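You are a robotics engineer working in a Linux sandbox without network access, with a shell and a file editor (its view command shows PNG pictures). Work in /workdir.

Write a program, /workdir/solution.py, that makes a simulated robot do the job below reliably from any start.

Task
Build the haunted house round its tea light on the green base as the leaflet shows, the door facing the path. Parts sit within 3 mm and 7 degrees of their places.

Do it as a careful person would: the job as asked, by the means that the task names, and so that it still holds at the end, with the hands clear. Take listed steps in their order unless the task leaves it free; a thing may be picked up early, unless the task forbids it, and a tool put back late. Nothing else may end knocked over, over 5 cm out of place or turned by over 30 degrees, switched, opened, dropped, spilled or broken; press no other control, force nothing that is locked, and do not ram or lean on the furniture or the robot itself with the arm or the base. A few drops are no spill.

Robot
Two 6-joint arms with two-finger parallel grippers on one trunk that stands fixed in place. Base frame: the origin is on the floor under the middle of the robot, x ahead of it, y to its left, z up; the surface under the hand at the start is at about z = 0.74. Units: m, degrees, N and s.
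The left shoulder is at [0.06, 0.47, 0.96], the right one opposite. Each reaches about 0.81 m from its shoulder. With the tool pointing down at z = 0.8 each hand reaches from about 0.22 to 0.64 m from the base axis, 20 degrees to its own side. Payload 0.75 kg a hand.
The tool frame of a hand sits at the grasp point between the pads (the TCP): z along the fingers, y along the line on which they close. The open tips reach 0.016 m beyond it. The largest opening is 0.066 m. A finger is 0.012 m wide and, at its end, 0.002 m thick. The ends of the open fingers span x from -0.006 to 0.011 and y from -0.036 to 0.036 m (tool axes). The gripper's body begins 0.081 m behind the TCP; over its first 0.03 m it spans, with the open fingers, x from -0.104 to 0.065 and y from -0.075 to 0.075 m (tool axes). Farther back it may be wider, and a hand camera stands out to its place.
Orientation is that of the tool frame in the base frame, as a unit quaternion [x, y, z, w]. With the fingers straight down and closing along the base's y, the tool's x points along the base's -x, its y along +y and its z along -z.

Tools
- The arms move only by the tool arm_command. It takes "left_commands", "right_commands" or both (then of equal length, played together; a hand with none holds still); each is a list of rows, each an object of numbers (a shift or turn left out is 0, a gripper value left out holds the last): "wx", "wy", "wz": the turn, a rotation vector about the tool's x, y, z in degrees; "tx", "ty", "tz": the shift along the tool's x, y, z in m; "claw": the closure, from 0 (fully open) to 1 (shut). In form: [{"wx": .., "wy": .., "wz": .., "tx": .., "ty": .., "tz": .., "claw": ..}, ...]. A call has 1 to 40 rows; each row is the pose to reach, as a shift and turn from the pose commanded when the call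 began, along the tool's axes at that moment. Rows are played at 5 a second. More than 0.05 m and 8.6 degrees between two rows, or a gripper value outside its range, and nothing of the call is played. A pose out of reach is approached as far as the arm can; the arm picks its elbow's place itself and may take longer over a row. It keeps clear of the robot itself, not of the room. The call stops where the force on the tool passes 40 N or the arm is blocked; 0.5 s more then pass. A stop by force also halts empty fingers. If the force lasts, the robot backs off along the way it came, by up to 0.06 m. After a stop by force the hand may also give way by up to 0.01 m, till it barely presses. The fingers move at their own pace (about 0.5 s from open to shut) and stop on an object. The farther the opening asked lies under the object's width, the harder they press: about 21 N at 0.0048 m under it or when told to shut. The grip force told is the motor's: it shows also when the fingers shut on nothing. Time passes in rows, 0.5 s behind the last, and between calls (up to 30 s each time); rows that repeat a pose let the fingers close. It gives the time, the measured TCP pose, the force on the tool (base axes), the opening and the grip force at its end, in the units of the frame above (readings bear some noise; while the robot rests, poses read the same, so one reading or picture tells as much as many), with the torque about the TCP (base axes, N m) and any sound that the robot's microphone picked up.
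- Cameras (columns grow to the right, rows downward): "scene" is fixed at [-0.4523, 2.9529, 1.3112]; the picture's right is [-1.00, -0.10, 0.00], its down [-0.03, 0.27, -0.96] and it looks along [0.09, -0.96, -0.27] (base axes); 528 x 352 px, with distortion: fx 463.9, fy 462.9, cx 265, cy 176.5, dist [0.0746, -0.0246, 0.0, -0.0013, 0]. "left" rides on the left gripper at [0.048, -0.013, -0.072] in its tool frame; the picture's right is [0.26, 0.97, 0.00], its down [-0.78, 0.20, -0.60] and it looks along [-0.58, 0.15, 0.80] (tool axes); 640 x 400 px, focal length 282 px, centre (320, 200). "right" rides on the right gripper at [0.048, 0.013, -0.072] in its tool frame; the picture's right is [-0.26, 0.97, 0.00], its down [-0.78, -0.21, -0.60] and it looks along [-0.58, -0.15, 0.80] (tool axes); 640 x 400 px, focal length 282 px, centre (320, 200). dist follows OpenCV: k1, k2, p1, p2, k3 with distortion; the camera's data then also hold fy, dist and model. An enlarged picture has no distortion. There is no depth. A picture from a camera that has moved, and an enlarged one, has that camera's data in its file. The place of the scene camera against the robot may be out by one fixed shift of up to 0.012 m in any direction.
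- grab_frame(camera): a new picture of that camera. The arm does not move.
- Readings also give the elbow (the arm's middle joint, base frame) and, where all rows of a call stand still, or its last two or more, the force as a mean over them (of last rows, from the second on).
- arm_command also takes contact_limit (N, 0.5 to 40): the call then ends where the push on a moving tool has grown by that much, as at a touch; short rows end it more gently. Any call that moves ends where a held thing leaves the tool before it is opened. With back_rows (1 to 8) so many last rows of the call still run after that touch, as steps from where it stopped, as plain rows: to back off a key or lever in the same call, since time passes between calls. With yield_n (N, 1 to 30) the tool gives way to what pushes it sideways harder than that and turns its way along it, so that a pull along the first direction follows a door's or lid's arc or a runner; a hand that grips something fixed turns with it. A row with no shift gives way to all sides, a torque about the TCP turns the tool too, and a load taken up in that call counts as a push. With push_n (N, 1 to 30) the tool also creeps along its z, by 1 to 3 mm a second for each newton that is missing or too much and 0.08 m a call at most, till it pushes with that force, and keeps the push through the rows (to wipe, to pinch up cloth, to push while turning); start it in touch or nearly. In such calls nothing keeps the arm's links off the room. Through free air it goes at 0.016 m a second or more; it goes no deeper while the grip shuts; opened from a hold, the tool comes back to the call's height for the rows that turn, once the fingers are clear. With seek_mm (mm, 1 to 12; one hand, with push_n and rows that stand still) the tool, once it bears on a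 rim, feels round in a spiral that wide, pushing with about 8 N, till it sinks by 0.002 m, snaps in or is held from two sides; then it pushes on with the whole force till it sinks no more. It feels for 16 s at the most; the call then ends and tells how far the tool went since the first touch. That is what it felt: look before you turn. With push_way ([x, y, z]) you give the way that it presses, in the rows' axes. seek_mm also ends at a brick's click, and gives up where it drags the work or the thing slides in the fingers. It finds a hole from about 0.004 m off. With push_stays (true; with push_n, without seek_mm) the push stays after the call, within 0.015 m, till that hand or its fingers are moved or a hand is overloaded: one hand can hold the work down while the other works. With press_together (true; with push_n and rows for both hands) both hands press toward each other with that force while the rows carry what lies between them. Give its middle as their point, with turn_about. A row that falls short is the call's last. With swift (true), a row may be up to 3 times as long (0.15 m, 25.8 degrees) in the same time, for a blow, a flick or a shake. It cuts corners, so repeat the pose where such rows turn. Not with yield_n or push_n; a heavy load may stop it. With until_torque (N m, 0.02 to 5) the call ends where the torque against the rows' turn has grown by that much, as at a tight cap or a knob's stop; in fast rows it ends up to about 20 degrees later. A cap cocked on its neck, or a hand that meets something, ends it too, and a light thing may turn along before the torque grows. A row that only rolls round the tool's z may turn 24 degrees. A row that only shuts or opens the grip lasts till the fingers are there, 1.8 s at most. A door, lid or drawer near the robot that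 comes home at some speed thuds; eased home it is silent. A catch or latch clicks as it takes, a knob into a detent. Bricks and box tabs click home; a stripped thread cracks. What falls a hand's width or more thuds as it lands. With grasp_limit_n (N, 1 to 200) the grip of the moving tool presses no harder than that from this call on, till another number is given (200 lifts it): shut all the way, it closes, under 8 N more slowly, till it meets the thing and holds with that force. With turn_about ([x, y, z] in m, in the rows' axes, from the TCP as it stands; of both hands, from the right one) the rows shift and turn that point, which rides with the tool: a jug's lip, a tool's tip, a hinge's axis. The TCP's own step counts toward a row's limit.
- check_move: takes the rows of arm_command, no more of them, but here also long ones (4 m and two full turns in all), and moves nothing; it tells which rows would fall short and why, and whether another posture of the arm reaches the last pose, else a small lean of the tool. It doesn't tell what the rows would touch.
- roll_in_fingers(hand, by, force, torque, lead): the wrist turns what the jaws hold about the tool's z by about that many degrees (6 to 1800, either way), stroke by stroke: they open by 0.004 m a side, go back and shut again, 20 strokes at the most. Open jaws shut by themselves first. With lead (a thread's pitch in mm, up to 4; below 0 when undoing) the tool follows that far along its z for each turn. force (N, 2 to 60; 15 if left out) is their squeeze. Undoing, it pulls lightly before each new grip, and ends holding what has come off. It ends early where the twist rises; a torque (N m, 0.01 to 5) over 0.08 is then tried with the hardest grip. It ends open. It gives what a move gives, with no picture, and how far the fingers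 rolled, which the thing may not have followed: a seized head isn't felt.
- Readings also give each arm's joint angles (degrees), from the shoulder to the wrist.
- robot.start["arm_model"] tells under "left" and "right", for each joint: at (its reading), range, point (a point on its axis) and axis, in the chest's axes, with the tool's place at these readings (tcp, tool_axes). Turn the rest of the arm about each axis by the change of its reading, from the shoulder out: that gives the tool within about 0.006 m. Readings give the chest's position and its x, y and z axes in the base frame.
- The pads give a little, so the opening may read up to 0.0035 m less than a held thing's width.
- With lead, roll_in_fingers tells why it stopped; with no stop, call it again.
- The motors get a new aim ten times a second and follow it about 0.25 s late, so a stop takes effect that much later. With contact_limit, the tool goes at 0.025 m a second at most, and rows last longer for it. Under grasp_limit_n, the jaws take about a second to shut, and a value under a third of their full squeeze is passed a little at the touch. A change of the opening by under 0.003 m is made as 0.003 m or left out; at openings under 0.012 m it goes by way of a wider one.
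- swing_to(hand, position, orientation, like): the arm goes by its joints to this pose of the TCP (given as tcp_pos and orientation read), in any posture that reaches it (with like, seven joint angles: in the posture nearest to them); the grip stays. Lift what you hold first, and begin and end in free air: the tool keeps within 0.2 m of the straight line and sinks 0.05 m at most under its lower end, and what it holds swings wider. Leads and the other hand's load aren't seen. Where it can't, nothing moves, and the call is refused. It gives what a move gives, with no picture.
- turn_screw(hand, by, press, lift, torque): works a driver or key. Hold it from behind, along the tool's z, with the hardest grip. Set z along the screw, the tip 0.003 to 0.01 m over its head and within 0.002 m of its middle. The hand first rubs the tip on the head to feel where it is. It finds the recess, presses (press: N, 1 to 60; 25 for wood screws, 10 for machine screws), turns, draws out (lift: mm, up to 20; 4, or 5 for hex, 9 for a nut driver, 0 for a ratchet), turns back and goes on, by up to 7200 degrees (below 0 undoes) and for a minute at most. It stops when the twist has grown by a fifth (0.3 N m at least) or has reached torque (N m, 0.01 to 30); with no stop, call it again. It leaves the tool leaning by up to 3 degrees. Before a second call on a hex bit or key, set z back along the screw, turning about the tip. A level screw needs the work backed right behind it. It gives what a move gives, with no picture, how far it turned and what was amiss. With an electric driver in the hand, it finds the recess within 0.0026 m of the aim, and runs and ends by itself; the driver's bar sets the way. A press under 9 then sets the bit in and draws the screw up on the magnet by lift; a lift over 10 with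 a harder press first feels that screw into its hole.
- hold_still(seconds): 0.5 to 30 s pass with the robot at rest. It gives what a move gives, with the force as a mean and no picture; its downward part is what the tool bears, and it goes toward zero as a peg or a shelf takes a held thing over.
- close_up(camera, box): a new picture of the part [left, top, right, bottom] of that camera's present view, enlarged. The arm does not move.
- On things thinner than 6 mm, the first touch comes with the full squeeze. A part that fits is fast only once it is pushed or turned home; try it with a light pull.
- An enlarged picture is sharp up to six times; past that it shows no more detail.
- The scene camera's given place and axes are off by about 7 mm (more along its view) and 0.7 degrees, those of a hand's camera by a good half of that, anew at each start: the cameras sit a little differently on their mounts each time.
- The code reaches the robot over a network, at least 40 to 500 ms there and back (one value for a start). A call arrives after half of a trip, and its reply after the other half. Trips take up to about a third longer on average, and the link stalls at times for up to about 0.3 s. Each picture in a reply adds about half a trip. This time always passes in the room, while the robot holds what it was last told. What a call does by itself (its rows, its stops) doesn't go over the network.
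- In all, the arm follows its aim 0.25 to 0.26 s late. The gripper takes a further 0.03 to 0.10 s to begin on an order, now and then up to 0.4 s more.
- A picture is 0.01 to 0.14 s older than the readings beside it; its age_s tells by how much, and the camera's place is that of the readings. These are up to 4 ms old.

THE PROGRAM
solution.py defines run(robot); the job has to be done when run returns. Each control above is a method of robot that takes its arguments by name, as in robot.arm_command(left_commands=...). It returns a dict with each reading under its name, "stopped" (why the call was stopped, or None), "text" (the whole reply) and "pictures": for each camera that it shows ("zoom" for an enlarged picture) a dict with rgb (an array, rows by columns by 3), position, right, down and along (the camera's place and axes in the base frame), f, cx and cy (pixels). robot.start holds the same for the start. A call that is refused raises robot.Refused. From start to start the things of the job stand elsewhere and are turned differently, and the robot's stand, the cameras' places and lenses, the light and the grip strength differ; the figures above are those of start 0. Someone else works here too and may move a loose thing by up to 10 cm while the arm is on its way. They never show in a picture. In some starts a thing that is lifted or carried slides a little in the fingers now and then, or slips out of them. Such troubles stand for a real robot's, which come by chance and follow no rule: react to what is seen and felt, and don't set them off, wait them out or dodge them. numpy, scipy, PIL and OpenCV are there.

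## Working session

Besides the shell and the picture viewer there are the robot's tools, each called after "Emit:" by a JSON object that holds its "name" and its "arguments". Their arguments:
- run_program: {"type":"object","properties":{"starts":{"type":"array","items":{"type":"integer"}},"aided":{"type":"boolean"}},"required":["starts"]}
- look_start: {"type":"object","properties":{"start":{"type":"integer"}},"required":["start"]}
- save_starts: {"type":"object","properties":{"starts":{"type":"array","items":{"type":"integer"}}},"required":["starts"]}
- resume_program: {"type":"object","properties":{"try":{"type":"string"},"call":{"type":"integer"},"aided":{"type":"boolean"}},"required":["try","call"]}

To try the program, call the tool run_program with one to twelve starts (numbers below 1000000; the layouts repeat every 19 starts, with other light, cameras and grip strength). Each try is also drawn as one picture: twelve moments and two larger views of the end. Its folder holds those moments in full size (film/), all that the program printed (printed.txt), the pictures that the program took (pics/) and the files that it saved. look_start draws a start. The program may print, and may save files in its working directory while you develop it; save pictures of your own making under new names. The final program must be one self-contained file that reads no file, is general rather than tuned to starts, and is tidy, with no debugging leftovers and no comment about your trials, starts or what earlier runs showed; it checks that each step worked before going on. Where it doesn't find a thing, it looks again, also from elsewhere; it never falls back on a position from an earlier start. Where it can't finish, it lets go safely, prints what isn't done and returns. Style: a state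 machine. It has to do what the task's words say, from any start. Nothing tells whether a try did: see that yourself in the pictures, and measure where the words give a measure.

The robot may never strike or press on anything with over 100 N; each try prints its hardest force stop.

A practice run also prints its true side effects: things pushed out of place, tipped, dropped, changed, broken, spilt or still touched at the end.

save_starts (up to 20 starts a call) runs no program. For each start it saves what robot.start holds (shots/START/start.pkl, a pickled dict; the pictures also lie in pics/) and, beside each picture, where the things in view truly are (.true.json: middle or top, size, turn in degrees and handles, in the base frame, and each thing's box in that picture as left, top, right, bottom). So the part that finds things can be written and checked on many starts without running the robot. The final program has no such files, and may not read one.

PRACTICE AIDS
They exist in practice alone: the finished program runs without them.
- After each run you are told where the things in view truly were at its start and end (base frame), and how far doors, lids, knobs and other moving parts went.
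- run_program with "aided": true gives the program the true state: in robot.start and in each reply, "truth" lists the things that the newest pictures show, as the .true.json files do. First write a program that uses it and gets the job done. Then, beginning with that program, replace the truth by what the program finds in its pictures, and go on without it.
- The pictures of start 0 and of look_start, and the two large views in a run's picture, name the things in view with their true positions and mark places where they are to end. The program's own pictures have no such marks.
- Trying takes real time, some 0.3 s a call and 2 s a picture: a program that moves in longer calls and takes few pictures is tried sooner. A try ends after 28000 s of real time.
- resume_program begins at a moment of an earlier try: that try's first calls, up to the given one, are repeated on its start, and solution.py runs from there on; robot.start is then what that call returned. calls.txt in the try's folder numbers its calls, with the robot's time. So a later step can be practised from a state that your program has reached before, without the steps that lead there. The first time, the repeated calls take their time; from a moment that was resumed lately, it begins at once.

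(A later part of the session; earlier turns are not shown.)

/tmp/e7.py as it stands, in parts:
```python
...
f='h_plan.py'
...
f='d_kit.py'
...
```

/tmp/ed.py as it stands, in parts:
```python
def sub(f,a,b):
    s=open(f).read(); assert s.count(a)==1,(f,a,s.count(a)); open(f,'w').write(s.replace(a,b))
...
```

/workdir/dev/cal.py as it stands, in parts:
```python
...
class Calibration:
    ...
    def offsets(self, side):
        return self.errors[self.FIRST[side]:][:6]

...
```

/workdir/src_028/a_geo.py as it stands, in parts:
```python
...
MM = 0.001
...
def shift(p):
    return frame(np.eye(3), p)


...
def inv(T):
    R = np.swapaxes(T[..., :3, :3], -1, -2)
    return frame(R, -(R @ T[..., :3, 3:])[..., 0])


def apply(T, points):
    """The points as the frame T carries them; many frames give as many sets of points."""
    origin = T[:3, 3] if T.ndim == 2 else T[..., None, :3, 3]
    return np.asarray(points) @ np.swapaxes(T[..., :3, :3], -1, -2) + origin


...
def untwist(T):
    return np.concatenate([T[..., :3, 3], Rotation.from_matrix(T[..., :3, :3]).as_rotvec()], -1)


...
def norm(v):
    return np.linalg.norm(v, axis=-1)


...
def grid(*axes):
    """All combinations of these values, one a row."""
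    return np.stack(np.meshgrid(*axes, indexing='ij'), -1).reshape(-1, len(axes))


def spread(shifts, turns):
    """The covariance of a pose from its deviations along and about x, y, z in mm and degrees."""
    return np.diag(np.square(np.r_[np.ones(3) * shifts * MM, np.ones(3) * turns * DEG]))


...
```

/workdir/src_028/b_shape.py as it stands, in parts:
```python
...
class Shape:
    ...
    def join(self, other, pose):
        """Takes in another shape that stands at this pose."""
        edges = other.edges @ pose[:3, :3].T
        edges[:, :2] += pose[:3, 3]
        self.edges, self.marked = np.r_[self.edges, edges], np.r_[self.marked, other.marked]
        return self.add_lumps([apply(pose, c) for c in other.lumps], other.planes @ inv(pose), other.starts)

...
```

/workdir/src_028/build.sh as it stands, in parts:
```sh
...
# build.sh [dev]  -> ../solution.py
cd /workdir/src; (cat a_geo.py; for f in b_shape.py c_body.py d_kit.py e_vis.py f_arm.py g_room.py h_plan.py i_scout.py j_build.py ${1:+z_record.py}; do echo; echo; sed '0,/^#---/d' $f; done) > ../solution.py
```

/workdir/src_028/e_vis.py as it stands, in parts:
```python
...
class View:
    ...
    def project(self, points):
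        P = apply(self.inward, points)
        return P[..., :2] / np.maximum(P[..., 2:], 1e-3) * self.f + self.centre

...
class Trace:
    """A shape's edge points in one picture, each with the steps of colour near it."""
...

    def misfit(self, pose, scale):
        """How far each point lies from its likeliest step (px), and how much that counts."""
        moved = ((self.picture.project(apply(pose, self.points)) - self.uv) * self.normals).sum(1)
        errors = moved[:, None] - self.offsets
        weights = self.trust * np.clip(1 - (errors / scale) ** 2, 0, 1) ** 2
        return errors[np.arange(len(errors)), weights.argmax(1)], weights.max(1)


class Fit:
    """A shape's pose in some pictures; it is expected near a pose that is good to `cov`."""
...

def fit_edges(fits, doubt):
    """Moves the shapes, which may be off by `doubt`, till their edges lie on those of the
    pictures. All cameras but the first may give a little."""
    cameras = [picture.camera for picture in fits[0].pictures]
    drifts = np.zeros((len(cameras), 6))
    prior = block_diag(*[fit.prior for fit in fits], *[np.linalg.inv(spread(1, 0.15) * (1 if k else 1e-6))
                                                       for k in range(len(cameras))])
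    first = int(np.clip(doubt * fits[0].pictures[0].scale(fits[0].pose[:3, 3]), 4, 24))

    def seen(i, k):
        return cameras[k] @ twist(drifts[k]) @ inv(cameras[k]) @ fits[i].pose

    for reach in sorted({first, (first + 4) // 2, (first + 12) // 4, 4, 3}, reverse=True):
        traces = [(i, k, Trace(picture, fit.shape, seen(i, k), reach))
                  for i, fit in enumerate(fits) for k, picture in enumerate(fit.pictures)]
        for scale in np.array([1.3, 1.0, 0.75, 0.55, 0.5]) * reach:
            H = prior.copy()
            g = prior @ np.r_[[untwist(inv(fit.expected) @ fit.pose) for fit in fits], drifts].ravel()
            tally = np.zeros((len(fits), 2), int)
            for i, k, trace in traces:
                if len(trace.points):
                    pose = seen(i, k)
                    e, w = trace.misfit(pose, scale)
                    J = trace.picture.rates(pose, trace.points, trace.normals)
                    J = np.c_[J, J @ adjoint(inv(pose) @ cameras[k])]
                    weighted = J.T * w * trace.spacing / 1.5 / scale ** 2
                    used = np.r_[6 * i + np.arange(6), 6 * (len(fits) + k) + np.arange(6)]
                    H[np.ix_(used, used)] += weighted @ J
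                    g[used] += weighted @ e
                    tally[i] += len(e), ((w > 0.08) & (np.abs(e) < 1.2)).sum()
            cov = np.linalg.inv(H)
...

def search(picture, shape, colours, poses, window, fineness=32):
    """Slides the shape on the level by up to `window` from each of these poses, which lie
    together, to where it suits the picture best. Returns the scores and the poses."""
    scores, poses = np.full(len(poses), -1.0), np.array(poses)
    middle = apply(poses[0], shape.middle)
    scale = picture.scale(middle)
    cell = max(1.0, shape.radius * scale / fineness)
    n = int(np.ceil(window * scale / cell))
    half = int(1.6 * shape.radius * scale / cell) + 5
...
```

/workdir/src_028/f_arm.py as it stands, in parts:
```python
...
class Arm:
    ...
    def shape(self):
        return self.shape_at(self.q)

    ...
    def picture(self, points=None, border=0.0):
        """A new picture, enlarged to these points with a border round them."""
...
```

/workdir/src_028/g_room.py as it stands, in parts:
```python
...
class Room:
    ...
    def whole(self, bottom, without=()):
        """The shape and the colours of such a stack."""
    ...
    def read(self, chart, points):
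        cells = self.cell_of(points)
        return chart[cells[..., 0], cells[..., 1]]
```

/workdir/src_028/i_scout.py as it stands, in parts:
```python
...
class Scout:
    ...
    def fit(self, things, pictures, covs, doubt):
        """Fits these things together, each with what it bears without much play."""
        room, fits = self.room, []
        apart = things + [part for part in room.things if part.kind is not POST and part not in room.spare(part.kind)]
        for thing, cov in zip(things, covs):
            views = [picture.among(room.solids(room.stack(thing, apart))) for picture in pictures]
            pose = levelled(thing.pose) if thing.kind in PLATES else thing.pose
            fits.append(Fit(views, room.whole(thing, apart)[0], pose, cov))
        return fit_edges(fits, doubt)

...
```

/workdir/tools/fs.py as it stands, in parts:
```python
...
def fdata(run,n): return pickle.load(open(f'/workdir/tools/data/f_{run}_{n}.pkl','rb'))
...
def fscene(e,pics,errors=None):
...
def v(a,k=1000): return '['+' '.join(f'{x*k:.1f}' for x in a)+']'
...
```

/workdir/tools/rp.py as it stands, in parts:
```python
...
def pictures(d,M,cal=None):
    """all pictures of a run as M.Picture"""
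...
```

```bash
cd /workdir/src; cat j_build.py g_room.py
```

```text
from i_scout import *
#---
# ---------------------------------------------------------------- the job

class Builder:
    """The state machine: each state does one step, checks it, and returns the next state."""

    PATIENCE = 16                               # setbacks, or moves, borne before the next part sits
    NUDGES = np.array([(0, 0), (0, 0), (1, 0), (-1, 0), (0, 1), (0, -1)]) * 0.9 * MM

    def __init__(self, robot):
        self.refused, self.calibration = robot.Refused, Calibration()
        self.room = Room([Arm(robot, side, self.calibration) for side in SIDES])
        self.planner = Planner(self.room)
        self.scout = Scout(self.room, self.planner)
        self.pictures = []                      # wide ones, not yet searched
        self.chores, self.ready = [], False     # the moves that make the site ready, and whether it is
        self.move, self.attempts, self.setbacks, self.ending = Move(), 0, 0, False

    def run(self):
        state = self.survey
        while state:
            try:
                state = state()
            except (Trouble, self.refused) as trouble:
                if state in (self.approach, self.grasp, self.offer, self.take_over):
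                    self.planner.shun(self.move)
                state = self.setback(trouble, self.recover)

    def setback(self, reason, state):
        print(f'Setback: {reason}')
        self.setbacks += 1
        if self.setbacks > self.PATIENCE + 3:
            return self.let_go if self.room.holder() and self.setbacks <= self.PATIENCE + 6 else self.report
        return self.give_up if self.setbacks > self.PATIENCE and not self.ending else state

    # ---- getting to know the table

    def survey(self):
        """Takes wide pictures of the whole table."""
        self.calibration.forget()
        self.pictures = []
        for thing in self.room.things:
            thing.lost = thing.parent is None
        for arm in self.room.arms:
            arm.swing(aside(arm))
        for arm in self.room.arms:
            for posture in overviews(arm)[::-1]:
                arm.travel([posture])
                self.pictures.append(self.scout.look(arm))
        return self.find_base

    def find_base(self):
        base = self.room.base
        for pictures in self.scout.sweep(self.pictures):
            fits = [self.scout.match(picture, base, at, BASE.rests, 0.06, (20, 4, 20, 4)) for picture in pictures
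                    for at in picture.hints(BASE.shape, BASE.colours, self.room.cells)]
            fit = max(fits, key=lambda fit: fit.worth, default=None)
            if fit and fit.worth > 4:
                base.put(levelled(fit.pose))
                return self.calibrate
        return self.give_up

    def calibrate(self):
        """Finds the arms' errors from views of the base."""
        for picture in self.pictures:
            self.scout.study(self.calibration, picture)
        if not all(self.scout.calibrate(self.calibration, arm) for arm in self.room.arms):
            return self.setback('the views of the base disagree', self.survey)
        for picture in self.pictures:
            chain = self.calibration.chains[picture.side]
            picture.put(chain.tool(picture.q), chain.mount)
        return self.search

    def search(self):
        """Looks for all that is lost."""
        room, scout, lost = self.room, self.scout, [thing for thing in self.room.things if thing.lost]
        known = [thing for thing in lost if thing.place is not None]
        rounds = scout.sweep(self.pictures, [thing.pose[:3, 3] for thing in known])
        self.pictures, self.chores, scout.refuted = [], [], []
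        for thing in known:
            scout.try_seats(thing)
        while any(thing.lost for thing in lost):
            pictures = next(rounds, None)
            if pictures is None:
                return self.give_up
            for thing in lost:
                if thing.lost:
                    scout.seek(thing, pictures)
            room.chart(pictures)
        return self.choose

    # ---- moving a thing

    def choose(self):
        """Decides what to move next."""
        room, planner = self.room, self.planner
        if any(thing.lost for thing in room.things):
            return self.search
        if room.holder():
            return self.carry
        if not room.steps_left():
            return self.inspect
        fresh = not (self.ready or self.chores)
        if fresh:
            self.chores = planner.arrangement()
        self.move = self.chores[0] if self.chores else planner.next_move(room.steps_left()[0])
        self.ready = bool(self.move) and not self.chores
        if not self.move and not fresh:
            return self.choose
        self.attempts += 1
        return self.approach if self.move and self.attempts <= self.PATIENCE else self.give_up

    def approach(self):
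        """Brings the hand over the thing and looks whether that is still where it was."""
        move, planner = self.move, self.planner
        arm, root, before = move.arm, move.thing.root, move.pick
        planner.go(arm, planner.hover(move))
        planner.watch(move)
        if not self.scout.recheck(root, arm):
            return self.setback(f'the {root.kind.name} is not where it was', self.search)
        moved = untwist(inv(before) @ move.pick)
        if norm(moved[:3]) > 6 * MM or norm(moved[3:]) > 8 * DEG:
            self.chores = []
            return self.setback(f'the {root.kind.name} has moved', self.choose)
        return self.grasp

    def grasp(self):
        move = self.move
        arm, thing = move.arm, move.thing
        arm.grip(move.opening)
        depth = apply(thing.pose, thing.shape.corners)[:, 2].max() - apply(move.pick, fingertips(0.0))[:, 2].min()
        start = drawn(move.pick, np.clip(depth + 4 * MM, 16 * MM, 30 * MM))
        self.planner.go(arm, arm.chain.joints(start))
        arm.home_in(PAD, apply(start, PAD), (move.opening - move.width) / 4)
        if self.pinch(move):
            return self.drag if thing is self.room.base else self.carry
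        if arm.width < 1.5 * MM and self.setbacks > 1:
            thing.lose()
        arm.grip(move.opening)
        raise Trouble(f'the {thing.kind.name} was not gripped well')

    def pinch(self, move):
        """Closes the hand on the thing and tells whether it holds. The pads centre it and line it up."""
        arm, pad = move.arm, move.pick @ shift(PAD)
        arm.home_in(PAD, pad[:3, 3], min(MM, (move.opening - move.width) / 6))
        if norm(apply(arm.pose, PAD) - pad[:3, 3]) < 4 * MM:
            arm.grip(0)
            if max(move.width - 4 * MM, 1.5 * MM) < arm.width < move.width * np.abs(move.turn[0]).sum() + 2.5 * MM:
                slip = untwist(inv(arm.pose @ shift(PAD)) @ pad) * [1, 0, 1, 0, 1, 0]
                move.thing.put(arm.pose @ shift(PAD) @ twist(slip) @ inv(move.grip @ shift(PAD)), arm)
                arm.load, arm.doubt = move.thing, 0.0
        return bool(arm.load)

    def drag(self):
        """Slides the base over the table."""
        move = self.move
        move.arm.travel(move.arm.chain.joints(move.way[1:] @ inv(move.thing.place)), 0.009)
        move.arm.relax()
        return self.release

    def carry(self):
        """Brings the held part over its seat, or else over one that this hold allows."""
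        planner, arm = self.planner, self.room.holder()
        seats = [seat for seat in self.room.steps_left()[0] if seat.kind is arm.load.kind and not self.ending]
        meant = [self.move.seat] if self.move.seat and not self.ending else []
        move = planner.onward(arm, meant) or planner.onward(arm, seats)
        if not move and seats:
            self.move = planner.handing_over(arm, seats) or self.move
            if self.move.arm is not arm:
                return self.offer
        move = move or planner.onward(arm, planner.stops(arm.load))
        if not move:
            return self.setback(f'there is no place for the {arm.load.kind.name}', self.let_go)
        move.thing.place, move.turn, self.move = move.thing.place @ move.turn, np.eye(4), move
        planner.go(arm, arm.chain.joints(raised(move.seat.pose @ move.grip, move.seat.entry + 0.03)))
        planner.watch(move)
        return self.aim

    def offer(self):
        """Holds the part out to the other hand, which comes up and looks at it."""
        move, giver = self.move, self.room.holder()
        self.planner.go(giver, move.offer)
        move.arm.grip(move.opening)
        self.planner.go(move.arm, move.arm.chain.joints(backed(move.pick)))
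        if not all(self.scout.sight(giver, None)):
            raise Trouble(f'the {move.thing.kind.name} is not seen in the hand')
        apart = untwist(inv(backed(move.pick)) @ move.arm.pose)
        if norm(apart[:3]) > 0.015 or norm(apart[3:]) > 12 * DEG:
            return self.setback(f'the {move.thing.kind.name} has turned in the hand', self.carry)
        return self.take_over

    def take_over(self):
        """The other hand grips the part, and the first lets go and draws back."""
        move, giver = self.move, self.room.holder()
        try:
            move.arm.glide(move.pick)
            if not self.pinch(move):
                raise Trouble(f'the {move.thing.kind.name} was not taken over')
        finally:
            empty = giver if move.arm.load else move.arm
            empty.load = None
            empty.grip(min(giver.opening + self.planner.LOOSE, WIDEST) if empty is giver else move.opening)
            empty.glide(backed(empty.pose))
        giver.grip(WIDEST)
        self.attempts += 1
        return self.carry if self.attempts <= self.PATIENCE else self.give_up

    def aim(self):
        """Measures the part against its seat."""
        move, used = self.move, []
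        for _ in range(3):
            part_seen, seat_seen = self.scout.sight(move.arm, move.seat.support)
            if part_seen and seat_seen:
                return self.insert if self.planner.onward(move.arm, [move.seat]) else self.carry
            used.append(self.room.other(move.arm).view().eye)
            self.planner.watch(move, used)
        if seat_seen:
            self.planner.shun(move)
            return self.setback(f'the {move.thing.kind.name} is not seen in the hand', self.let_go)
        move.seat.support.root.lose()
        return self.setback(f'the {move.seat.support.kind.name} is not where it was', self.search)

    def insert(self):
        """Lowers the part into its seat and feels whether it goes all the way."""
        arm, thing, seat = self.move.arm, self.move.thing, self.move.seat
        tip, goal = thing.place[:3, 3], seat.pose[:3, 3] + np.r_[self.NUDGES[self.setbacks % len(self.NUDGES)], 0]
        arm.travel(arm.chain.joints(raised(seat.pose @ inv(thing.place), seat.entry + np.array([24, 14]) * MM)), 0.008)
        left, most = arm.lower(tip, goal, seat.entry), np.clip(seat.entry - 4 * MM, 2 * MM, 7 * MM)
        if 3 * MM < left < most:
            self.scout.sight(arm, seat.support)
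            left = (thing.pose - seat.pose)[2, 3]
        if left < most:
            return self.release
        self.planner.rise(arm, 0.02)
        return self.setback(f'the {thing.kind.name} did not go in', self.carry)

    def release(self):
        move = self.move
        arm, thing = move.arm, move.thing
        if thing is self.room.base:
            thing.put(levelled(thing.pose))
        else:
            thing.settle(move.seat)
        arm.load = None
        arm.grip(move.opening)
        self.planner.withdraw(arm)
        arm.grip(WIDEST)
        if self.chores and thing is self.chores[0].thing:
            self.chores.pop(0)
            self.ready = not self.chores
        return self.give_up if self.ending else self.check

    def check(self):
        """Looks whether the thing has stayed where it was put."""
        scout, arm, thing = self.scout, self.move.arm, self.move.thing
        if not thing.parent:
            scout.recheck(thing, arm)
            return self.choose
        points = np.r_[thing.points(), thing.parent.points()]
        pictures = [scout.look(arm), scout.look(self.room.other(arm), points, 0.012)]
        if not scout.verify(thing, pictures):
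            return self.setback(f'the {thing.kind.name} does not sit well', self.choose)
        if thing not in self.room.spare(thing.kind):
            self.setbacks, self.attempts, self.planner.shunned = 0, 0, []
        return self.choose

    # ---- the end, and trouble

    def inspect(self):
        """Looks the whole house over from two sides."""
        room, scout = self.room, self.scout
        house, pictures = room.stack(room.base), []
        points = np.vstack([thing.points(8) for thing in house])
        for _ in range(2):
            pictures.append(scout.close_look(points, house, [picture.eye for picture in pictures]))
        for part, (seen, _, sits) in zip(house[1:], scout.gauge(house[1:], pictures)):
            doubtful = part.kind in (CHIMNEY, BAT, TREE, STONE) and not (seen and sits)
            if doubtful and not scout.verify(part, [scout.close_look(part.points(), [part])]):
                return self.setback(f'the {part.kind.name} has shifted', self.choose)
        return self.park

    def recover(self):
        """Frees the arms after a move that went wrong."""
        for arm in self.room.arms:
            if arm.load and (arm.load is self.room.base or not arm.holds()):
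                arm.load.lose()
                arm.load, opening = None, arm.opening + self.planner.TIGHT
                arm.grip(min(opening, WIDEST))
            self.planner.rise(arm, 0.02)
            if not arm.load:
                arm.grip(WIDEST)
        self.chores = []
        if self.ending:
            return self.give_up
        return self.choose if self.calibration.views else self.survey

    def give_up(self):
        """Sets down what a hand still holds."""
        self.ending = True
        return self.carry if self.room.holder() else self.park

    def let_go(self):
        """Sets a part that can't be placed by sight down by feel, on open table if there is a way to it."""
        arm = self.room.holder()
        thing, arm.doubt = arm.load, arm.load.shape.radius
        with contextlib.suppress(Trouble):
            self.planner.go(arm, self.planner.over_clearing(arm))
        pad = apply(arm.pose, PAD)
        arm.lower(PAD, np.r_[pad[:2], TABLE + 9 * MM], pad[2] - TABLE - 0.025)
        thing.lose()
        arm.load = None
        arm.grip(WIDEST)
        self.planner.rise(arm, 0.02)
        return self.park if self.ending else self.search

    def park(self):
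        self.ending = True
        for arm in self.room.arms:
            self.planner.go(arm, aside(arm))
        return self.report

    def report(self):
        missing = [seat.kind.name for step in self.room.steps_left() for seat in step]
        print('Not done: ' + ', '.join(missing) + '.' if missing else 'The house is built.')


def run(robot):
    Builder(robot).run()
from f_arm import *
#---
# ---------------------------------------------------------------- the room

Body = collections.namedtuple('Body', 'shape pose berth')


class Thing:
    """A thing at a place on its parent: a holder, a part of the house, an arm, or else the room."""

    def __init__(self, kind, place=None, parent=None):
        self.kind, self.shape, self.place, self.parent = kind, kind.shape, place, parent
        self.berth = {LEAFLET: 8 * MM, DECK: 4 * MM}.get(kind, 0)
        self.lost = place is None
        self.seat = None

    @property
    def pose(self):
        return self.parent.pose @ self.place if self.parent else self.place

    @property
    def root(self):
        """The thing at the bottom of its stack."""
        return self.parent.root if isinstance(self.parent, Thing) else self

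    @property
    def upright(self):
        return lean_of(self.pose) < 12 * DEG

    def under(self, other):
        """Whether this is the other thing or bears it."""
        return other is self or isinstance(other.parent, Thing) and self.under(other.parent)

    def put(self, pose, parent=None):
        self.parent, self.seat, self.lost = parent, None, False
        self.correct(pose)

    def correct(self, pose):
        self.place = inv(self.parent.pose) @ pose if self.parent else pose

    def settle(self, seat):
        self.place, self.parent, self.seat, self.lost = seat.spot, seat.support, seat, False
        return self

    def lose(self):
        self.put(self.pose)
        self.lost = True

    def points(self, most=40):
        balls = self.kind.balls
        return apply(self.pose, balls[np.linspace(0, len(balls) - 1, most).astype(int), :3])


class Seat:
    """Where a part is to go: a spot on a support, or on the table if that is None."""

    def __init__(self, kind, support, spot, entry=0.0):
        self.kind, self.support, self.spot, self.entry = kind, support, spot, entry

    @property
    def pose(self):
        return self.support.pose @ self.spot if self.support else self.spot


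class Room:
    """What is known of the things, the arms and the table."""

    CELL = 5 * MM
    AXES = np.arange(0.15, 0.85, CELL), np.arange(-0.62, 0.62, CELL)

    def __init__(self, arms):
        self.arms = arms
        self.things = [Thing(kind) for kind in (BASE, LEAFLET, WALL_RACK, POST_RACK, STOREY, ROOF, LIGHT, CHIMNEY, CHIMNEY)]
        self.base, self.leaflet, self.deck = *self.things[:2], Thing(DECK, np.eye(4))
        self.slots = [Seat(kind, rack, place, 10 * MM) for rack in self.things for kind, place in RACKED.get(rack.kind, [])]
        self.things += [Thing(slot.kind).settle(slot) for slot in self.slots]
        self.steps = [[Seat(kind, self.every(support)[0], place, kind.entry) for kind, support, place in step]
                      for step in STEPS]
        self.cells = level(grid(*self.AXES), TABLE)
        self.bare = np.zeros([len(axis) for axis in self.AXES], bool)
        self.clutter = np.full(self.bare.shape, 0.025)          # how high unknown things may stand

    def every(self, kind):
        return [thing for thing in self.things if thing.kind is kind]

    def empty(self, seats):
        return [seat for seat in seats if all(thing.seat is not seat for thing in self.things)]

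    def steps_left(self):
        return [self.empty(step) for step in self.steps if self.empty(step)]

    def spare(self, kind):
        """The things of this kind that aren't yet part of the house."""
        return [thing for thing in self.every(kind) if not any(thing.seat in step for step in self.steps)]

    @contextlib.contextmanager
    def supposing(self):
        """Whatever is done to the things within is forgotten afterwards."""
        states = [dict(vars(thing)) for thing in self.things]
        yield
        for thing, state in zip(self.things, states):
            vars(thing).update(state)

    def other(self, arm):
        return self.arms[arm is self.arms[0]]

    def holder(self):
        return next((arm for arm in self.arms if arm.load), None)

    def solids(self, without=()):
        return [thing for thing in self.things + [self.deck] if not thing.root.lost and thing not in without]

    def stack(self, bottom, without=()):
        """A thing and all that it bears, but for the stacks of these others."""
        return [thing for thing in self.things if bottom.under(thing) and not thing.lost or thing is bottom
                if not any(other is not bottom and bottom.under(other) and other.under(thing) for other in without)]

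    def whole(self, bottom, without=()):
        """The shape and the colours of such a stack."""
        shape, stack = Shape(), self.stack(bottom, without)
        for thing in stack:
            local = np.eye(4)
            step = thing
            while step is not bottom:
                local, step = step.place @ local, step.parent
            shape.join(thing.shape, local)
        return shape, sorted({colour for thing in stack for colour in thing.kind.colours})

    def gaps(self, points, radii, bodies, table=True, enough=0.055):
        """The least gap, up to `enough`, between each set of balls and these bodies, or the table
        with what may be on it."""
        gap, squares = np.full(points.shape[:-1], enough), np.einsum('...k,...k', points, points)
        if table:
            gap = np.minimum(gap, points[..., 2] - TABLE - (radii > 0.01) * self.read(self.clutter, points) - radii)
        for body in bodies:
            shape, pose, reach = body.shape, body.pose, radii + body.berth
            middle = apply(pose, shape.middle)
            near = squares - points @ (2 * middle) < (shape.radius + reach + enough) ** 2 - middle @ middle
            if near.any():
                reach = np.broadcast_to(reach, near.shape)[near]
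                gap[near] = np.minimum(gap[near], shape.clearance(apply(inv(pose), points[near]), reach + enough) - reach)
        return gap.min(-1)

    def clearance(self, arm, postures):
        """How clear the arm is of all else; it keeps high and near while things are unknown."""
        points, radii = arm.chain.body(postures, arm.balls())
        gap = self.gaps(points, radii, self.solids([arm.load]) + [self.other(arm)])
        if any(thing.lost for thing in self.things):
            gap = np.minimum(gap, (points[..., 2] - radii).min(-1) - TABLE - 0.09)
        if self.leaflet.lost:
            gap = np.minimum(gap, 0.6 - (points[..., 0] + radii).max(-1))
        return gap

    def places(self):
        """Points all over the table and the plates on it, as far as an arm reaches."""
        reached = cdist(self.cells[:, :2], [at[:2] for at in SHOULDER.values()]).min(1) < 0.78
        places = self.cells[reached & ((self.cells[:, :2] > WORKTOP[0] - 0.02) & (self.cells[:, :2] < WORKTOP[1])).all(1)]
        for plate in self.solids():
            if plate.kind in PLATES:
                places[plate.shape.clearance(apply(inv(plate.pose), places + 5 * MM * UP)) < 0, 2] += 14 * MM
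        return places

    def chart(self, pictures):
        """Notes where these pictures show the table bare, or a known thing on it."""
        for picture in pictures:
            seen = picture.among([self.leaflet] * (not self.leaflet.lost)).sees(self.cells)
            self.bare.ravel()[seen] |= picture.shows(['table'], picture.project(self.cells[seen]))
        self.bare |= self.distances(self.solids([self.leaflet, self.deck])) < 0.02
        self.clutter = np.where(self.leeway([]) < 0.025, 0.025, 0.002)

    def distances(self, things):
        """A map of how far the cells of the table are from these things."""
        covered = np.zeros(self.bare.shape, np.uint8)
        for thing in things:
            cv2.fillConvexPoly(covered, cv2.convexHull(self.cell_of(apply(thing.pose, thing.shape.corners))[:, ::-1]), 1)
        return cv2.distanceTransform(1 - covered, cv2.DIST_L2, 5) * self.CELL

    def leeway(self, things):
        """The same, but also from all that isn't bare table."""
        bare = cv2.morphologyEx(self.bare.astype(np.uint8), cv2.MORPH_CLOSE, np.ones((5, 5)))
        bare[[0, -1]] = bare[:, [0, -1]] = 0
        return np.minimum(cv2.distanceTransform(bare, cv2.DIST_L2, 5) * self.CELL, self.distances(things))

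    def cell_of(self, points):
        cells = (points[..., :2] - [axis[0] for axis in self.AXES]) / self.CELL
        return np.clip(cells.round(), 0, np.subtract(self.bare.shape, 1)).astype(np.int32)

    def read(self, chart, points):
        cells = self.cell_of(points)
        return chart[cells[..., 0], cells[..., 1]]
```

```bash
cd /workdir/src; sed -n 75,267p f_arm.py; cat ../tools/fs.py ../tools/t41.py ../tools/fits.py
```

```text
    berth = 0.03                                # room to be left round it

    def __init__(self, robot, side, calibration):
        self.robot, self.side, self.calibration, self.plain = robot, side, calibration, Chain(side)
        self.signs = np.array([-1, 1, 1, -1, 1, -1]) if side == 'left' else np.ones(6)
        self.note(robot.start)
        self.aim, self.lag = self.plain.tool(self.q), self.LAG
        self.skews = np.zeros((0, 8))
        self.opening, self.white = self.width, np.float32([185, 175, 165])
        self.load, self.doubt = None, 0.0       # what it holds, and how far that may be from where it seems

    def note(self, reply):
        side = self.side
        read = frame(Rotation.from_quat(reply[side + '_orientation']).as_matrix(), reply[side + '_tcp_pos'])
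        self.q = self.plain.sharpen(np.radians(reply[side + '_joint angles'])[self.READ] * self.signs, read)
        self.width, self.borne = reply[side + '_width'], reply[side + '_contact_force'][2]

    @property
    def chain(self):
        return self.calibration.chains[self.side]

    @property
    def pose(self):
        return self.chain.tool(self.q)

    @property
    def shape(self):
        return self.shape_at(self.q)

    def shape_at(self, q):
        tool, points, _ = self.chain.links(q)
        return arm_shape(apply(inv(tool), points[2])).join(finger_shape(self.opening), np.eye(4))

    def balls(self):
        """Balls round the hand and what it holds, in the tool's frame."""
        if not self.load:
            return np.unique(np.r_[hand_balls(self.opening), hand_balls(WIDEST)], axis=0)
        held = self.load.kind.balls
        return np.r_[hand_balls(self.opening), np.c_[apply(self.load.place, held[:, :3]), held[:, 3] + self.doubt]]

    def swing(self, posture):
        """Goes by the joints, which also makes the commanded pose a known one."""
        q, like = posture - self.LAG.mean(0), np.zeros(7)
        self.aim, self.lag = self.plain.tool(q), self.LAG
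        like[self.READ] = np.degrees(q) * self.signs
        self.note(self.robot.swing_to(hand=self.side, position=self.aim[:3, 3].tolist(), like=like.tolist(),
                                      orientation=Rotation.from_matrix(self.aim[:3, :3]).as_quat().tolist()))

    def play(self, aims, opening=None):
        """Commands these poses in turn; an opening of 0 grips, and leaves the fingers as they stop."""
        for first in range(0, len(aims), 40):
            part = aims[first:first + 40]
            values = (untwist(inv(self.aim) @ part) / np.r_[1, 1, 1, DEG, DEG, DEG]).round(7).tolist()
            rows = [dict(zip(('tx', 'ty', 'tz', 'wx', 'wy', 'wz'), v)) for v in values]
            if opening is not None:
                rows = [dict(row, claw=float(np.clip(1 - opening / WIDEST, 0, 1))) for row in rows]
            reply = self.robot.arm_command(**{self.side + '_commands': rows})
            self.note(reply)
            self.aim = part[-1]
            if opening is not None:
                self.opening = opening or self.width + MM
            failed = reply['stopped'] or np.abs(self.q - self.plain.joints(self.aim)).max() > 8 * DEG
            if failed or 'out of reach' in reply['text']:
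                self.swing(self.q)
            if failed:
                raise Trouble(reply['stopped'] or 'the arm fell short')
            if self.load and not self.holds():
                raise Trouble(f'the {self.load.kind.name} has slipped out')
            if self.load and self.width < self.opening - 2 * MM:
                self.opening = self.width + MM

    def holds(self):
        return self.width > max(1.5 * MM, 0.5 * self.opening - MM)

    def grip(self, opening):
        self.play(self.aim[None], opening)

    def relax(self):
        """Aims where the arm is, so that it presses on nothing."""
        self.play(self.plain.tool(np.linspace(self.plain.joints(self.aim), self.q - self.lag.mean(0), 3)[1:]))

    def travel(self, route, pace=0.04, opening=None):
        """Goes through these postures, straight in the joints, aiming off by their lag."""
        corners, q = [self.plain.joints(self.aim)], self.q
        for goal in route:
            lag = np.where(np.abs(goal - q) < 0.1 * DEG, np.clip(q - corners[-1], *self.LAG), np.where(goal > q, *self.LAG))
            corners += [q - lag, goal - lag]
            q = goal
        dense = np.concatenate([np.linspace(a, b, 30) for a, b in zip(corners, corners[1:])])
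        frames = self.plain.tool(dense)
        moves = untwist(inv(frames[:-1]) @ frames[1:])
        gone = np.r_[0, np.cumsum(np.maximum(norm(moves[:, :3]) / pace, norm(moves[:, 3:]) / (3.3 * pace)) + 1e-9)]
        rows = np.arange(1, np.ceil(gone[-1]) + 3)
        speed = np.minimum(np.minimum(rows, rows[::-1]), 3)
        at = np.r_[np.cumsum(speed) / speed.sum(), 1] * gone[-1]
        self.lag = self.LAG
        self.play(self.plain.tool(np.array([np.interp(at, gone, joint) for joint in dense.T]).T), opening)

    def glide(self, goal):
        """Goes slowly and straight to a tool frame close by."""
        here = self.pose
        self.travel(self.chain.joints(here @ twist(np.linspace(0, untwist(inv(here) @ goal), 5)[1:])), 0.012)

    def shift_for(self, tip, goal):
        """The shift of the aim that is likeliest to bring a point of the tool to the goal, given
        the joints' slack, and that the arm strays the more the farther its aim is shifted."""
        best = goal - apply(self.pose, tip)
        aimed = self.plain.joints(shift(best) @ self.aim)
        tool, points, axes = self.plain.links(aimed)
        per_shift = np.linalg.solve(motion(shift(tool[:3, 3]), points, axes), np.eye(6)[:, :3]).T
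        offset, near, heading = aimed - best @ per_shift, np.clip(self.q, *(aimed + self.lag)), rz(aimed[0]).T
        tool, points, axes = self.chain.links(near)
        at, astray = apply(tool, tip), unit([[1, 1, 1], [1, -1, -1], [-1, 1, -1], [-1, -1, 1]]) @ heading
        for spans, counts in (((7, 3, 26), (15, 5, 35)), ((0.8, 0.9, 1), (7, 7, 7))):
            ways = best + MM * grid(*[np.linspace(-a, a, n) for a, n in zip(spans, counts)]) @ heading
            strays = np.sqrt(0.3 * MM * np.minimum(norm(ways) + MM, 7 * MM))
            q = offset + (ways + strays[:, None] * astray[:, None]) @ per_shift
            miss = at + (np.clip(self.q, q + self.lag[0], q + self.lag[1]) - near) @ np.cross(axes, at - points) - goal
            best = ways[((miss ** 2).sum(-1).mean(0) + 0.005 * MM * norm(ways)).argmin()]
        return best

    def slide(self, tip, goal):
        """Brings a point of the tool to the goal without turning the aim, which is the arm's
        quietest way to move, and learns the joints' lag on the way."""
        way, before = self.shift_for(tip, goal), self.q
        rows = int(max(norm(goal - apply(self.pose, tip)) / (5 * MM), norm(way) / 0.04)) + 1
        self.play(shift(np.linspace(0, way, rows + 1)[1:]) @ self.aim)
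        lag, moved = self.q - self.plain.joints(self.aim), self.q - before
        self.lag = self.lag + np.where(np.abs(moved) > 0.08 * DEG, (lag - np.where(moved > 0, *self.lag)) / 2, 0)
        self.lag = self.lag + lag - np.clip(lag, *self.lag)

    def home_in(self, tip, goal, within):
        """Comes down to the goal in ever smaller steps, till the point is that close or is borne."""
        free = self.borne
        for tries in range(10):
            miss = apply(self.pose, tip) - goal
            if max(norm(miss[:2]), abs(miss[2]) / 1.4) < within * max(tries / 4, 1) or self.borne - free > 7:
                break
            self.slide(tip, drawn(frame(self.pose[:3, :3], goal), np.clip(0.4 * miss[2] - 2 * MM, 0, 10 * MM))[:3, 3])

    def lower(self, tip, goal, entry):
        """Lets a point of the tool down to the goal, in small steps near a rim that lies `entry`
        over it, and stops where something bears the tool. Tells the height that is left."""
        miss, free, urge, leeway = apply(self.pose, tip) - goal, self.borne, 0.0, 0.8 * MM
        for _ in range(30):
            over = miss[2] - entry
            inside = over < -2 * MM
            caught = inside or over < -0.7 * MM and norm(miss[:2]) < 2 * MM
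            if over > 2 * MM:
                free = self.borne
            if miss[2] < 0.8 * MM or self.borne - free > (9 if caught else 4) or urge > (6 if caught else 3) * MM:
                break
            step = min(miss[2], 15 * MM, -2 * over) if inside else max(1.3 * MM, 0.45 * over, over - 12 * MM)
            astray = norm(miss[:2]) > leeway and over > -0.5 * MM and over - step < 1.5 * MM
            if astray:
                step, leeway = max(over - 1.5 * MM, 0), leeway + 0.08 * MM
            self.slide(tip, goal + (miss[2] - step - urge * (not astray)) * UP)
            before, miss = miss, apply(self.pose, tip) - goal
            urge = 0.0 if before[2] - miss[2] > 0.4 * MM else urge + 0.8 * MM * (not astray)
        return miss[2]

    def view(self, q=None):
        return View(self.chain.tool(self.q if q is None else q), self.chain.mount, finger_shape(self.opening))

    def posture_in(self, data):
        """The posture in which a picture was taken, to which the arm may have crept. The camera's pose
        is given with steady offsets, on the tool and in the room, which are learnt and taken off."""
        u, _, vt = np.linalg.svd(np.c_[data['right'], data['down'], data['along']])
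        read = self.plain.tool(self.q) @ self.plain.mount
        skew = untwist(inv(read) @ frame(u @ vt, data['position'])).reshape(2, 3).T
        self.skews = np.r_[self.skews, np.c_[np.eye(3), read[:3, :3].T, skew]]
        steady = self.skews[-3:, :6] @ np.linalg.lstsq(self.skews[:, :6], self.skews[:, 6:], rcond=0.01)[0]
        return self.plain.sharpen(self.q, read @ twist((skew - steady).T.ravel()) @ inv(self.plain.mount))

    def picture(self, points=None, border=0.0):
        """A new picture, enlarged to these points with a border round them."""
        zoom, view = 1, self.view()
        if points is not None:
            uv = view.project(points)
            pad = border * view.scale(points.mean(0))
            low, high = np.clip([uv.min(0) - pad, uv.max(0) + pad], 0, view.size)
            zoom = min(*view.size / np.maximum(high - low, 1), 5, 3.3 / MM / view.scale(points.mean(0)))
        if zoom < 1.2:
            data = self.robot.grab_frame(camera=self.side)['pictures'][self.side]
        else:
            half = view.size / zoom / 2
            middle = np.clip((low + high) / 2, half, view.size - half)
            box = np.r_[middle - half, middle + half].round().astype(int).tolist()
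            data = self.robot.close_up(camera=self.side, box=box)['pictures']['zoom']
        q = self.posture_in(data)
        picture = Picture(data, self.side, q, self.chain.tool(q), self.chain.mount, view.fingers, self.white)
        self.white = picture.white
        return picture
"""rebuild Scout.fit calls from fits.py's data with the current source"""
from rp import *
import j_build as M
from j_build import *
def fdata(run,n): return pickle.load(open(f'/workdir/tools/data/f_{run}_{n}.pkl','rb'))
_st=pickle.load(open('/workdir/shots/0/start.pkl','rb'))
def fscene(e,pics,errors=None):
    class R: start=_st; Refused=KeyError
    b=Builder(R); room=b.room; b.calibration.adopt(e['errors'] if errors is None else errors,None,None); arms={a.side:a for a in room.arms}; P=[]
    for c in e['pics']:
        d=pics[c]; a=arms[d['side']]; o=room.other(a); a.q,a.opening,o.q,o.opening=d['q'],d['opening'],d['oq'],d['oopening']
        p=Picture(dict(rgb=np.array(Image.open(d['file']).convert('RGB')),f=d['f'],cx=d['centre'][0]+.5,cy=d['centre'][1]+.5),a.side,a.q,a.pose,a.chain.mount,finger_shape(a.opening),d['white']); p.call=c
        P.append(p.among([o,room.deck]))
    for a,q,w in zip(room.arms,e['q'],e['opening']): a.q,a.opening=q,w
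    for t,(name,lost,place,parent) in zip(room.things,e['things']):
        t.lost,t.place,t.parent=lost,place,(None if parent is None else arms[parent] if isinstance(parent,str) else room.things[parent])
        if isinstance(parent,str): arms[parent].load=t
        t.seat=next((s for s in room.slots+sum(room.steps,[]) if s.support is t.parent and s.kind is t.kind and norm((s.spot-t.place)[:3,3])<0.004),None)
    return b,[room.things[i] for i in e['which']],P
def v(a,k=1000): return '['+' '.join(f'{x*k:.1f}' for x in a)+']'
def fs(f,ref=None):
    d=untwist(inv(f.expected if ref is None else ref)@f.pose); return f's{f.share:.2f} n{f.count} d{v(d[:3])}{v(d[3:],1/DEG)}'
def draw(fits,text=''):
    ims=[]
    for k,p in enumerate(fits[0].pictures):
        im=None
        for i,f in enumerate(fits):
            q=f.pictures[k]; im=(q.rgb if im is None else im).copy(); pose=getattr(f,'seen',[f.pose]*9)[k]
            for u,w in q.project(apply(pose,q.edge_points(f.shape,pose,4)[0])): im[int(round(w)),int(round(u))]=[(255,0,255),(0,255,255),(255,255,0)][i%3]
        im=np.ascontiguousarray(im[::-1,::-1]); cv2.putText(im,f'{text} {p.call} {p.side}',(4,16),0,0.55,(0,255,0),2); ims.append(im)
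    return ims
from fs import *
ims=[]
for a in sys.argv[1:]:
    run,n,call=map(int,a.split(':')); E,pics,cal=fdata(run,n); e=[e for e in E if e['call']==call][0]
    b,things,P=fscene(e,pics); F=b.scout.fit(things,P,e['covs'],e['doubt']); print(a,e['caller'],[fs(f) for f in F])
    for p in P:
        f=b.scout.fit(things,[p],e['covs'],4*MM); print('   alone',p.call,p.side,(p.q/DEG).round(),[fs(x) for x in f])
    ims+=draw(F,str(n))
sheet(ims,2)
"""fits.py run start [until]: the inputs of all Scout.fit calls -> data/f_run_start.pkl"""
from replay import *
run,n=int(sys.argv[1]),int(sys.argv[2]); until=int(sys.argv[3]) if len(sys.argv)>3 else 10**9
d=f'../runs/{run:03d}_start{n}'; S=module(d); out=[]; pics={}; plain=S.Scout.look; fit=S.Scout.fit
def look(s,arm,*a,**k):
    p=plain(s,arm,*a,**k); o=s.room.other(arm); p.call=len(S._REC.log)-1; R=S._REC.robot
    pics[p.call]=dict(side=arm.side,q=p.q,file=list(R.L[p.call][2]['pictures'].values())[0]['file'],f=p.f,centre=p.centre,white=p.white,opening=arm.opening,oq=o.q,oopening=o.opening)
    return p
def ft(s,things,pictures,covs,doubt):
    r=s.room; caller=[f.f_code.co_name for f in (sys._getframe(1),sys._getframe(2),sys._getframe(3)) if f.f_code.co_name!='wrapped'][0]
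    e=dict(call=len(S._REC.log)-1,caller=caller,which=[r.things.index(t) for t in things],pics=[p.call for p in pictures],covs=covs,doubt=doubt,errors=r.arms[0].calibration.errors,q=[a.q for a in r.arms],opening=[a.opening for a in r.arms],
      things=[(t.kind.name,t.lost,t.place,r.things.index(t.parent) if t.parent in r.things else getattr(t.parent,'side',None)) for t in r.things])
    f=fit(s,things,pictures,covs,doubt); e['out']=[(x.pose,x.share,x.count) for x in f]; out.append(e); return f
S.Scout.look=look; S.Scout.fit=ft
B=replay(S,d,until); c=B.calibration; pickle.dump((out,pics,(c.views,c.errors,c.base,c.cov)),open(f'data/f_{run}_{n}.pkl','wb'))
```

```bash
cd /workdir/tools; export OMP_NUM_THREADS=1; (for n in 117 118 119 113 130 112 115 116 120 121; do timeout 1500 python fits.py 28 $n > /tmp/fits_$n.log 2>&1; done) > /dev/null 2>&1 &
cd /workdir/src; cat > /tmp/e1.py <<'EOF'
exec(open('/tmp/ed.py').read())
sub('e_vis.py','''    def misfit(self, pose, scale):
        """How far each point lies from its likeliest step (px), and how much that counts."""
        moved = ((self.picture.project(apply(pose, self.points)) - self.uv) * self.normals).sum(1)
        errors = moved[:, None] - self.offsets
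        weights = self.trust * np.clip(1 - (errors / scale) ** 2, 0, 1) ** 2
        return errors[np.arange(len(errors)), weights.argmax(1)], weights.max(1)
''','''    def weights(self, moved, scale):
        """How well each step suits its point when that has moved so far along its normal."""
        return self.trust * np.clip(1 - ((moved[..., None] - self.offsets) / scale) ** 2, 0, 1) ** 2

    def misfit(self, pose, scale, wedded):
        """How far each point lies from its likeliest step (px), and how much that counts.
        Wedded points keep to the steps on which they began."""
        moved = ((self.picture.project(apply(pose, self.points)) - self.uv) * self.normals).sum(1)
        weights = self.weights(moved * (not wedded), scale)
        return moved - self.offsets[np.arange(len(moved)), weights.argmax(1)], weights.max(1)
''')
sub('e_vis.py','''def fit_edges(fits, doubt):
    """Moves the shapes, which may be off by `doubt`, till their edges lie on those of the
    pictures. All cameras but the first may give a little."""''','''def fit_edges(fits, doubt, guides=None):
    """Moves the shapes, which may be off by `doubt`, till their edges lie on those of the
    pictures. All cameras but the first may give a little. Guides, if given, are the poses
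    in which each shape has been found in each picture by itself."""''')
sub('e_vis.py','''    for reach in sorted({first, (first + 4) // 2, (first + 12) // 4, 4, 3}, reverse=True):
        traces = [(i, k, Trace(picture, fit.shape, seen(i, k), reach))
''','''    for reach in sorted({first, (first + 4) // 2, (first + 12) // 4, 4, 3}, reverse=True):
        guided = bool(guides) and reach == first
        traces = [(i, k, Trace(picture, fit.shape, guides[i][k] if guided else seen(i, k), reach))
''')
sub('e_vis.py','trace.misfit(pose, scale)','trace.misfit(pose, scale, guided)')
sub('e_vis.py','''def search(picture, shape, colours, poses, window, fineness=32):''','''def voted(picture, shape, pose, doubt):
    """The pose, shifted across the view by up to `doubt`, to where most of its edges are met."""
    scale = picture.scale(apply(pose, shape.middle))
    reach = int(np.clip(doubt * scale, 4, 24))
    trace, shifts = Trace(picture, shape, pose, reach), grid(*[range(-reach, reach + 1)] * 2)
    if not len(trace.points):
        return pose
    votes = trace.weights(shifts @ trace.normals.T, 2).max(-1).sum(-1) * (1 - 0.1 * (norm(shifts) / reach) ** 2)
    return shift(picture.camera[:3, :2] @ shifts[votes.argmax()] / scale) @ pose


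def fit_surely(fits, doubt):
    """Like fit_edges; where that leaves a doubt, each shape is also sought in each picture by itself."""
    fresh = [copy.copy(fit) for fit in fits]
    if min(fit.share for fit in fit_edges(fits, doubt)) > 0.88:
        return fits

    def alone(fit, picture, cov):
        starts = [(voted(picture, fit.shape, pose, 2 * doubt), 1.5 * MM) for pose in (fit.pose, fit.expected)]
        return max((fit_edges([Fit([picture], fit.shape, pose, cov, fit.expected)], reach)[0]
                    for pose, reach in starts + [(fit.expected, 1.5 * doubt)]), key=lambda fit: fit.worth).pose

    guides = [[alone(fit, picture, start.cov + spread(1, 0.15)) for picture in fit.pictures] for fit, start in zip(fits, fresh)]
    return max(fits, fit_edges(fresh, 0, guides), key=lambda fits: sum(fit.worth for fit in fits))


def search(picture, shape, colours, poses, window, fineness=32):''')
sub('i_scout.py','''            fits.append(Fit(views, room.whole(thing, apart)[0], pose, cov))
        return fit_edges(fits, doubt)''','''            fits.append(Fit(views, room.whole(thing, apart)[0], pose, cov))
        return fit_surely(fits, doubt)''')
EOF
python /tmp/e1.py; cd ../tools; cat > t42.py <<'EOF'
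"""t42.py run:start[:from:to] ...: recorded fits against those of the current source"""
from fs import *
import time
for a in sys.argv[1:]:
    run,n,*r=map(int,a.split(':')); E,pics,cal=fdata(run,n); k=0; T=0; low=0
    for e in E:
        if r and not r[0]<=e['call']<=r[1]: continue
        b,things,P=fscene(e,pics); t=time.time(); F=b.scout.fit(things,P,e['covs'],e['doubt']); T+=time.time()-t; k+=1
        ch=[(f,o) for f,o in zip(F,e['out'])]
        diff=max(norm(untwist(inv(o[0])@f.pose)[:3]) for f,o in ch); lo=min(f.share for f in F if f.count>30) if any(f.count>30 for f in F) else 0
        if diff>0.7*MM or lo<float(os.environ.get('LOW',0)):
            print(n,e['call'],e['caller'],' | '.join(f"{t.kind.name[:6]} s{o[1]:.2f}>{f.share:.2f} n{f.count} {v(untwist(inv(o[0])@f.pose)[:3])}" for t,(f,o) in list(zip(things,ch))[:3]))
    print(n,k,'fits',round(T/k,2),'s each')
EOF
export OMP_NUM_THREADS=1; python t42.py 28:123 28:114 2>&1 | tail -70
```

```text
123 222 refit base s0.46>0.95 n1020 [-1.1 3.2 1.9]
123 236 sight post s0.78>0.89 n215 [0.7 -0.2 -1.5] | base s0.77>0.94 n1109 [0.1 -4.3 0.0]
123 250 sight post s0.78>0.90 n213 [0.8 -0.2 -1.6] | base s0.78>0.94 n1129 [0.2 -4.3 -0.2]
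123 265 sight post s0.80>0.91 n210 [0.4 -0.1 -1.6] | base s0.78>0.83 n1125 [-0.5 -4.3 -0.5]
123 280 sight post s0.78>0.89 n214 [0.9 -0.2 -1.7] | base s0.79>0.94 n1121 [0.2 -4.3 -0.1]
123 292 sight post s0.78>0.89 n212 [0.3 -0.1 -1.2] | base s0.78>0.83 n1116 [-0.5 -4.3 -0.4]
123 32 fits 0.17 s each
114 165 gauge base s0.50>0.97 n733 [-0.1 -0.1 -0.3] | post s0.91>0.92 n345 [0.3 0.1 1.9]
114 198 refit base s0.51>0.96 n968 [1.2 1.0 -5.5]
114 198 gauge base s0.60>0.95 n964 [-0.1 0.1 -0.2] | post s0.85>0.88 n362 [0.6 0.9 3.3]
114 215 sight post s0.79>0.77 n267 [-0.0 0.0 2.7] | base s0.64>0.95 n1067 [0.0 -0.0 -0.2]
114 215 sight post s0.79>0.75 n257 [-0.5 -0.3 -0.6] | base s0.64>0.71 n1076 [0.1 -0.0 -0.1]
114 235 refit base s0.66>0.97 n1156 [0.2 0.1 -4.7]
114 235 gauge base s0.67>0.96 n1273 [0.0 -0.1 -0.1] | post s0.80>0.82 n306 [-0.4 -0.9 5.8]
114 309 gauge base s0.70>0.88 n1069 [0.0 -0.1 -0.1] | window s0.71>0.82 n106 [6.1 -2.0 3.2]
114 311 gauge base s0.76>0.87 n1897 [0.0 0.0 0.0] | window s0.81>0.82 n232 [-0.7 -2.0 2.0]
114 313 refit wall h s0.68>0.88 n440 [-2.4 -0.1 0.2]
114 325 sight window s0.77>0.82 n162 [-2.9 -0.1 -0.2] | base s0.80>0.89 n913 [0.1 -4.3 0.1]
114 347 gauge base s0.56>0.86 n904 [-0.0 -2.9 -0.1]
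114 347 refit base s0.55>0.87 n621 [0.4 -0.7 -4.2]
114 347 gauge base s0.88>0.86 n915 [-0.0 -0.0 -0.0] | window s0.66>0.75 n125 [4.8 0.0 -0.1]
114 361 sight window s0.75>0.74 n172 [0.1 0.1 3.7] | base s0.67>0.86 n979 [-0.0 -0.1 -0.2]
114 379 gauge base s0.68>0.83 n1075 [-0.0 -0.0 -0.0] | window s0.62>0.74 n86 [0.2 -0.2 0.7]
114 396 sight door w s0.71>0.87 n175 [-0.2 0.2 1.1] | base s0.63>0.86 n725 [-0.1 -0.0 0.0]
114 396 sight door w s0.87>0.88 n175 [-0.4 0.4 3.5] | base s0.62>0.86 n722 [-0.0 -0.0 -0.1]
114 399 sight door w s0.83>0.84 n200 [-0.3 0.1 1.6] | base s0.58>0.82 n811 [-0.2 0.0 0.3]
114 399 refit base s0.43>0.79 n615 [-1.6 1.9 -4.0]
114 399 sight door w s0.84>0.83 n200 [-0.2 0.1 1.8] | base s0.61>0.82 n849 [-0.2 -0.0 0.2]
114 458 refit base s0.42>0.92 n441 [-1.2 -3.2 -1.6]
114 535 refit base s0.12>0.17 n2 [2.2 2.6 0.0]
114 535 sight chimne s0.62>0.87 n127 [0.2 -0.2 -0.6] | roof s0.91>0.91 n430 [0.1 0.0 0.7]
114 556 gauge roof s0.39>0.93 n435 [0.0 0.1 -0.4] | chimne s0.60>0.89 n145 [-0.3 0.4 1.3]
114 558 gauge roof s0.44>0.67 n712 [0.8 0.4 -0.5] | chimne s0.44>0.37 n229 [-4.5 -0.6 4.9]
114 560 gauge roof s0.44>0.83 n960 [0.0 0.3 -0.9] | chimne s0.33>0.95 n269 [1.1 -2.9 -1.7]
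114 576 sight bat s0.83>0.84 n186 [0.2 -0.1 -0.1] | roof s0.72>0.95 n287 [3.1 0.0 0.1]
114 576 sight bat s0.83>0.84 n186 [0.2 -0.1 -0.1] | roof s0.72>0.95 n287 [3.1 0.0 0.1]
114 592 sight bat s0.72>0.84 n182 [-0.0 0.0 1.4] | roof s0.33>0.93 n301 [1.4 0.3 -0.7]
114 592 sight bat s0.84>0.84 n181 [0.1 -0.0 -0.1] | roof s0.71>0.93 n299 [3.1 0.1 0.2]
114 608 sight bat s0.84>0.82 n184 [-0.7 -0.7 1.7] | roof s0.34>0.95 n303 [1.0 0.3 -0.8]
114 608 sight bat s0.84>0.83 n182 [-0.7 -0.7 1.7] | roof s0.33>0.95 n303 [1.1 0.2 -1.0]
114 611 sight bat s0.82>0.81 n178 [-0.6 -0.4 1.6] | roof s0.26>0.90 n313 [4.1 0.1 -1.0]
114 611 sight bat s0.81>0.82 n182 [-0.8 -0.6 1.9] | roof s0.26>0.66 n307 [-0.4 0.1 -0.7]
114 614 sight bat s0.83>0.83 n163 [0.0 -0.1 0.1] | roof s0.68>0.93 n279 [2.9 -0.1 0.2]
114 614 sight bat s0.83>0.83 n163 [0.0 -0.1 0.1] | roof s0.68>0.93 n279 [2.9 -0.1 0.2]
114 106 fits 0.26 s each
```

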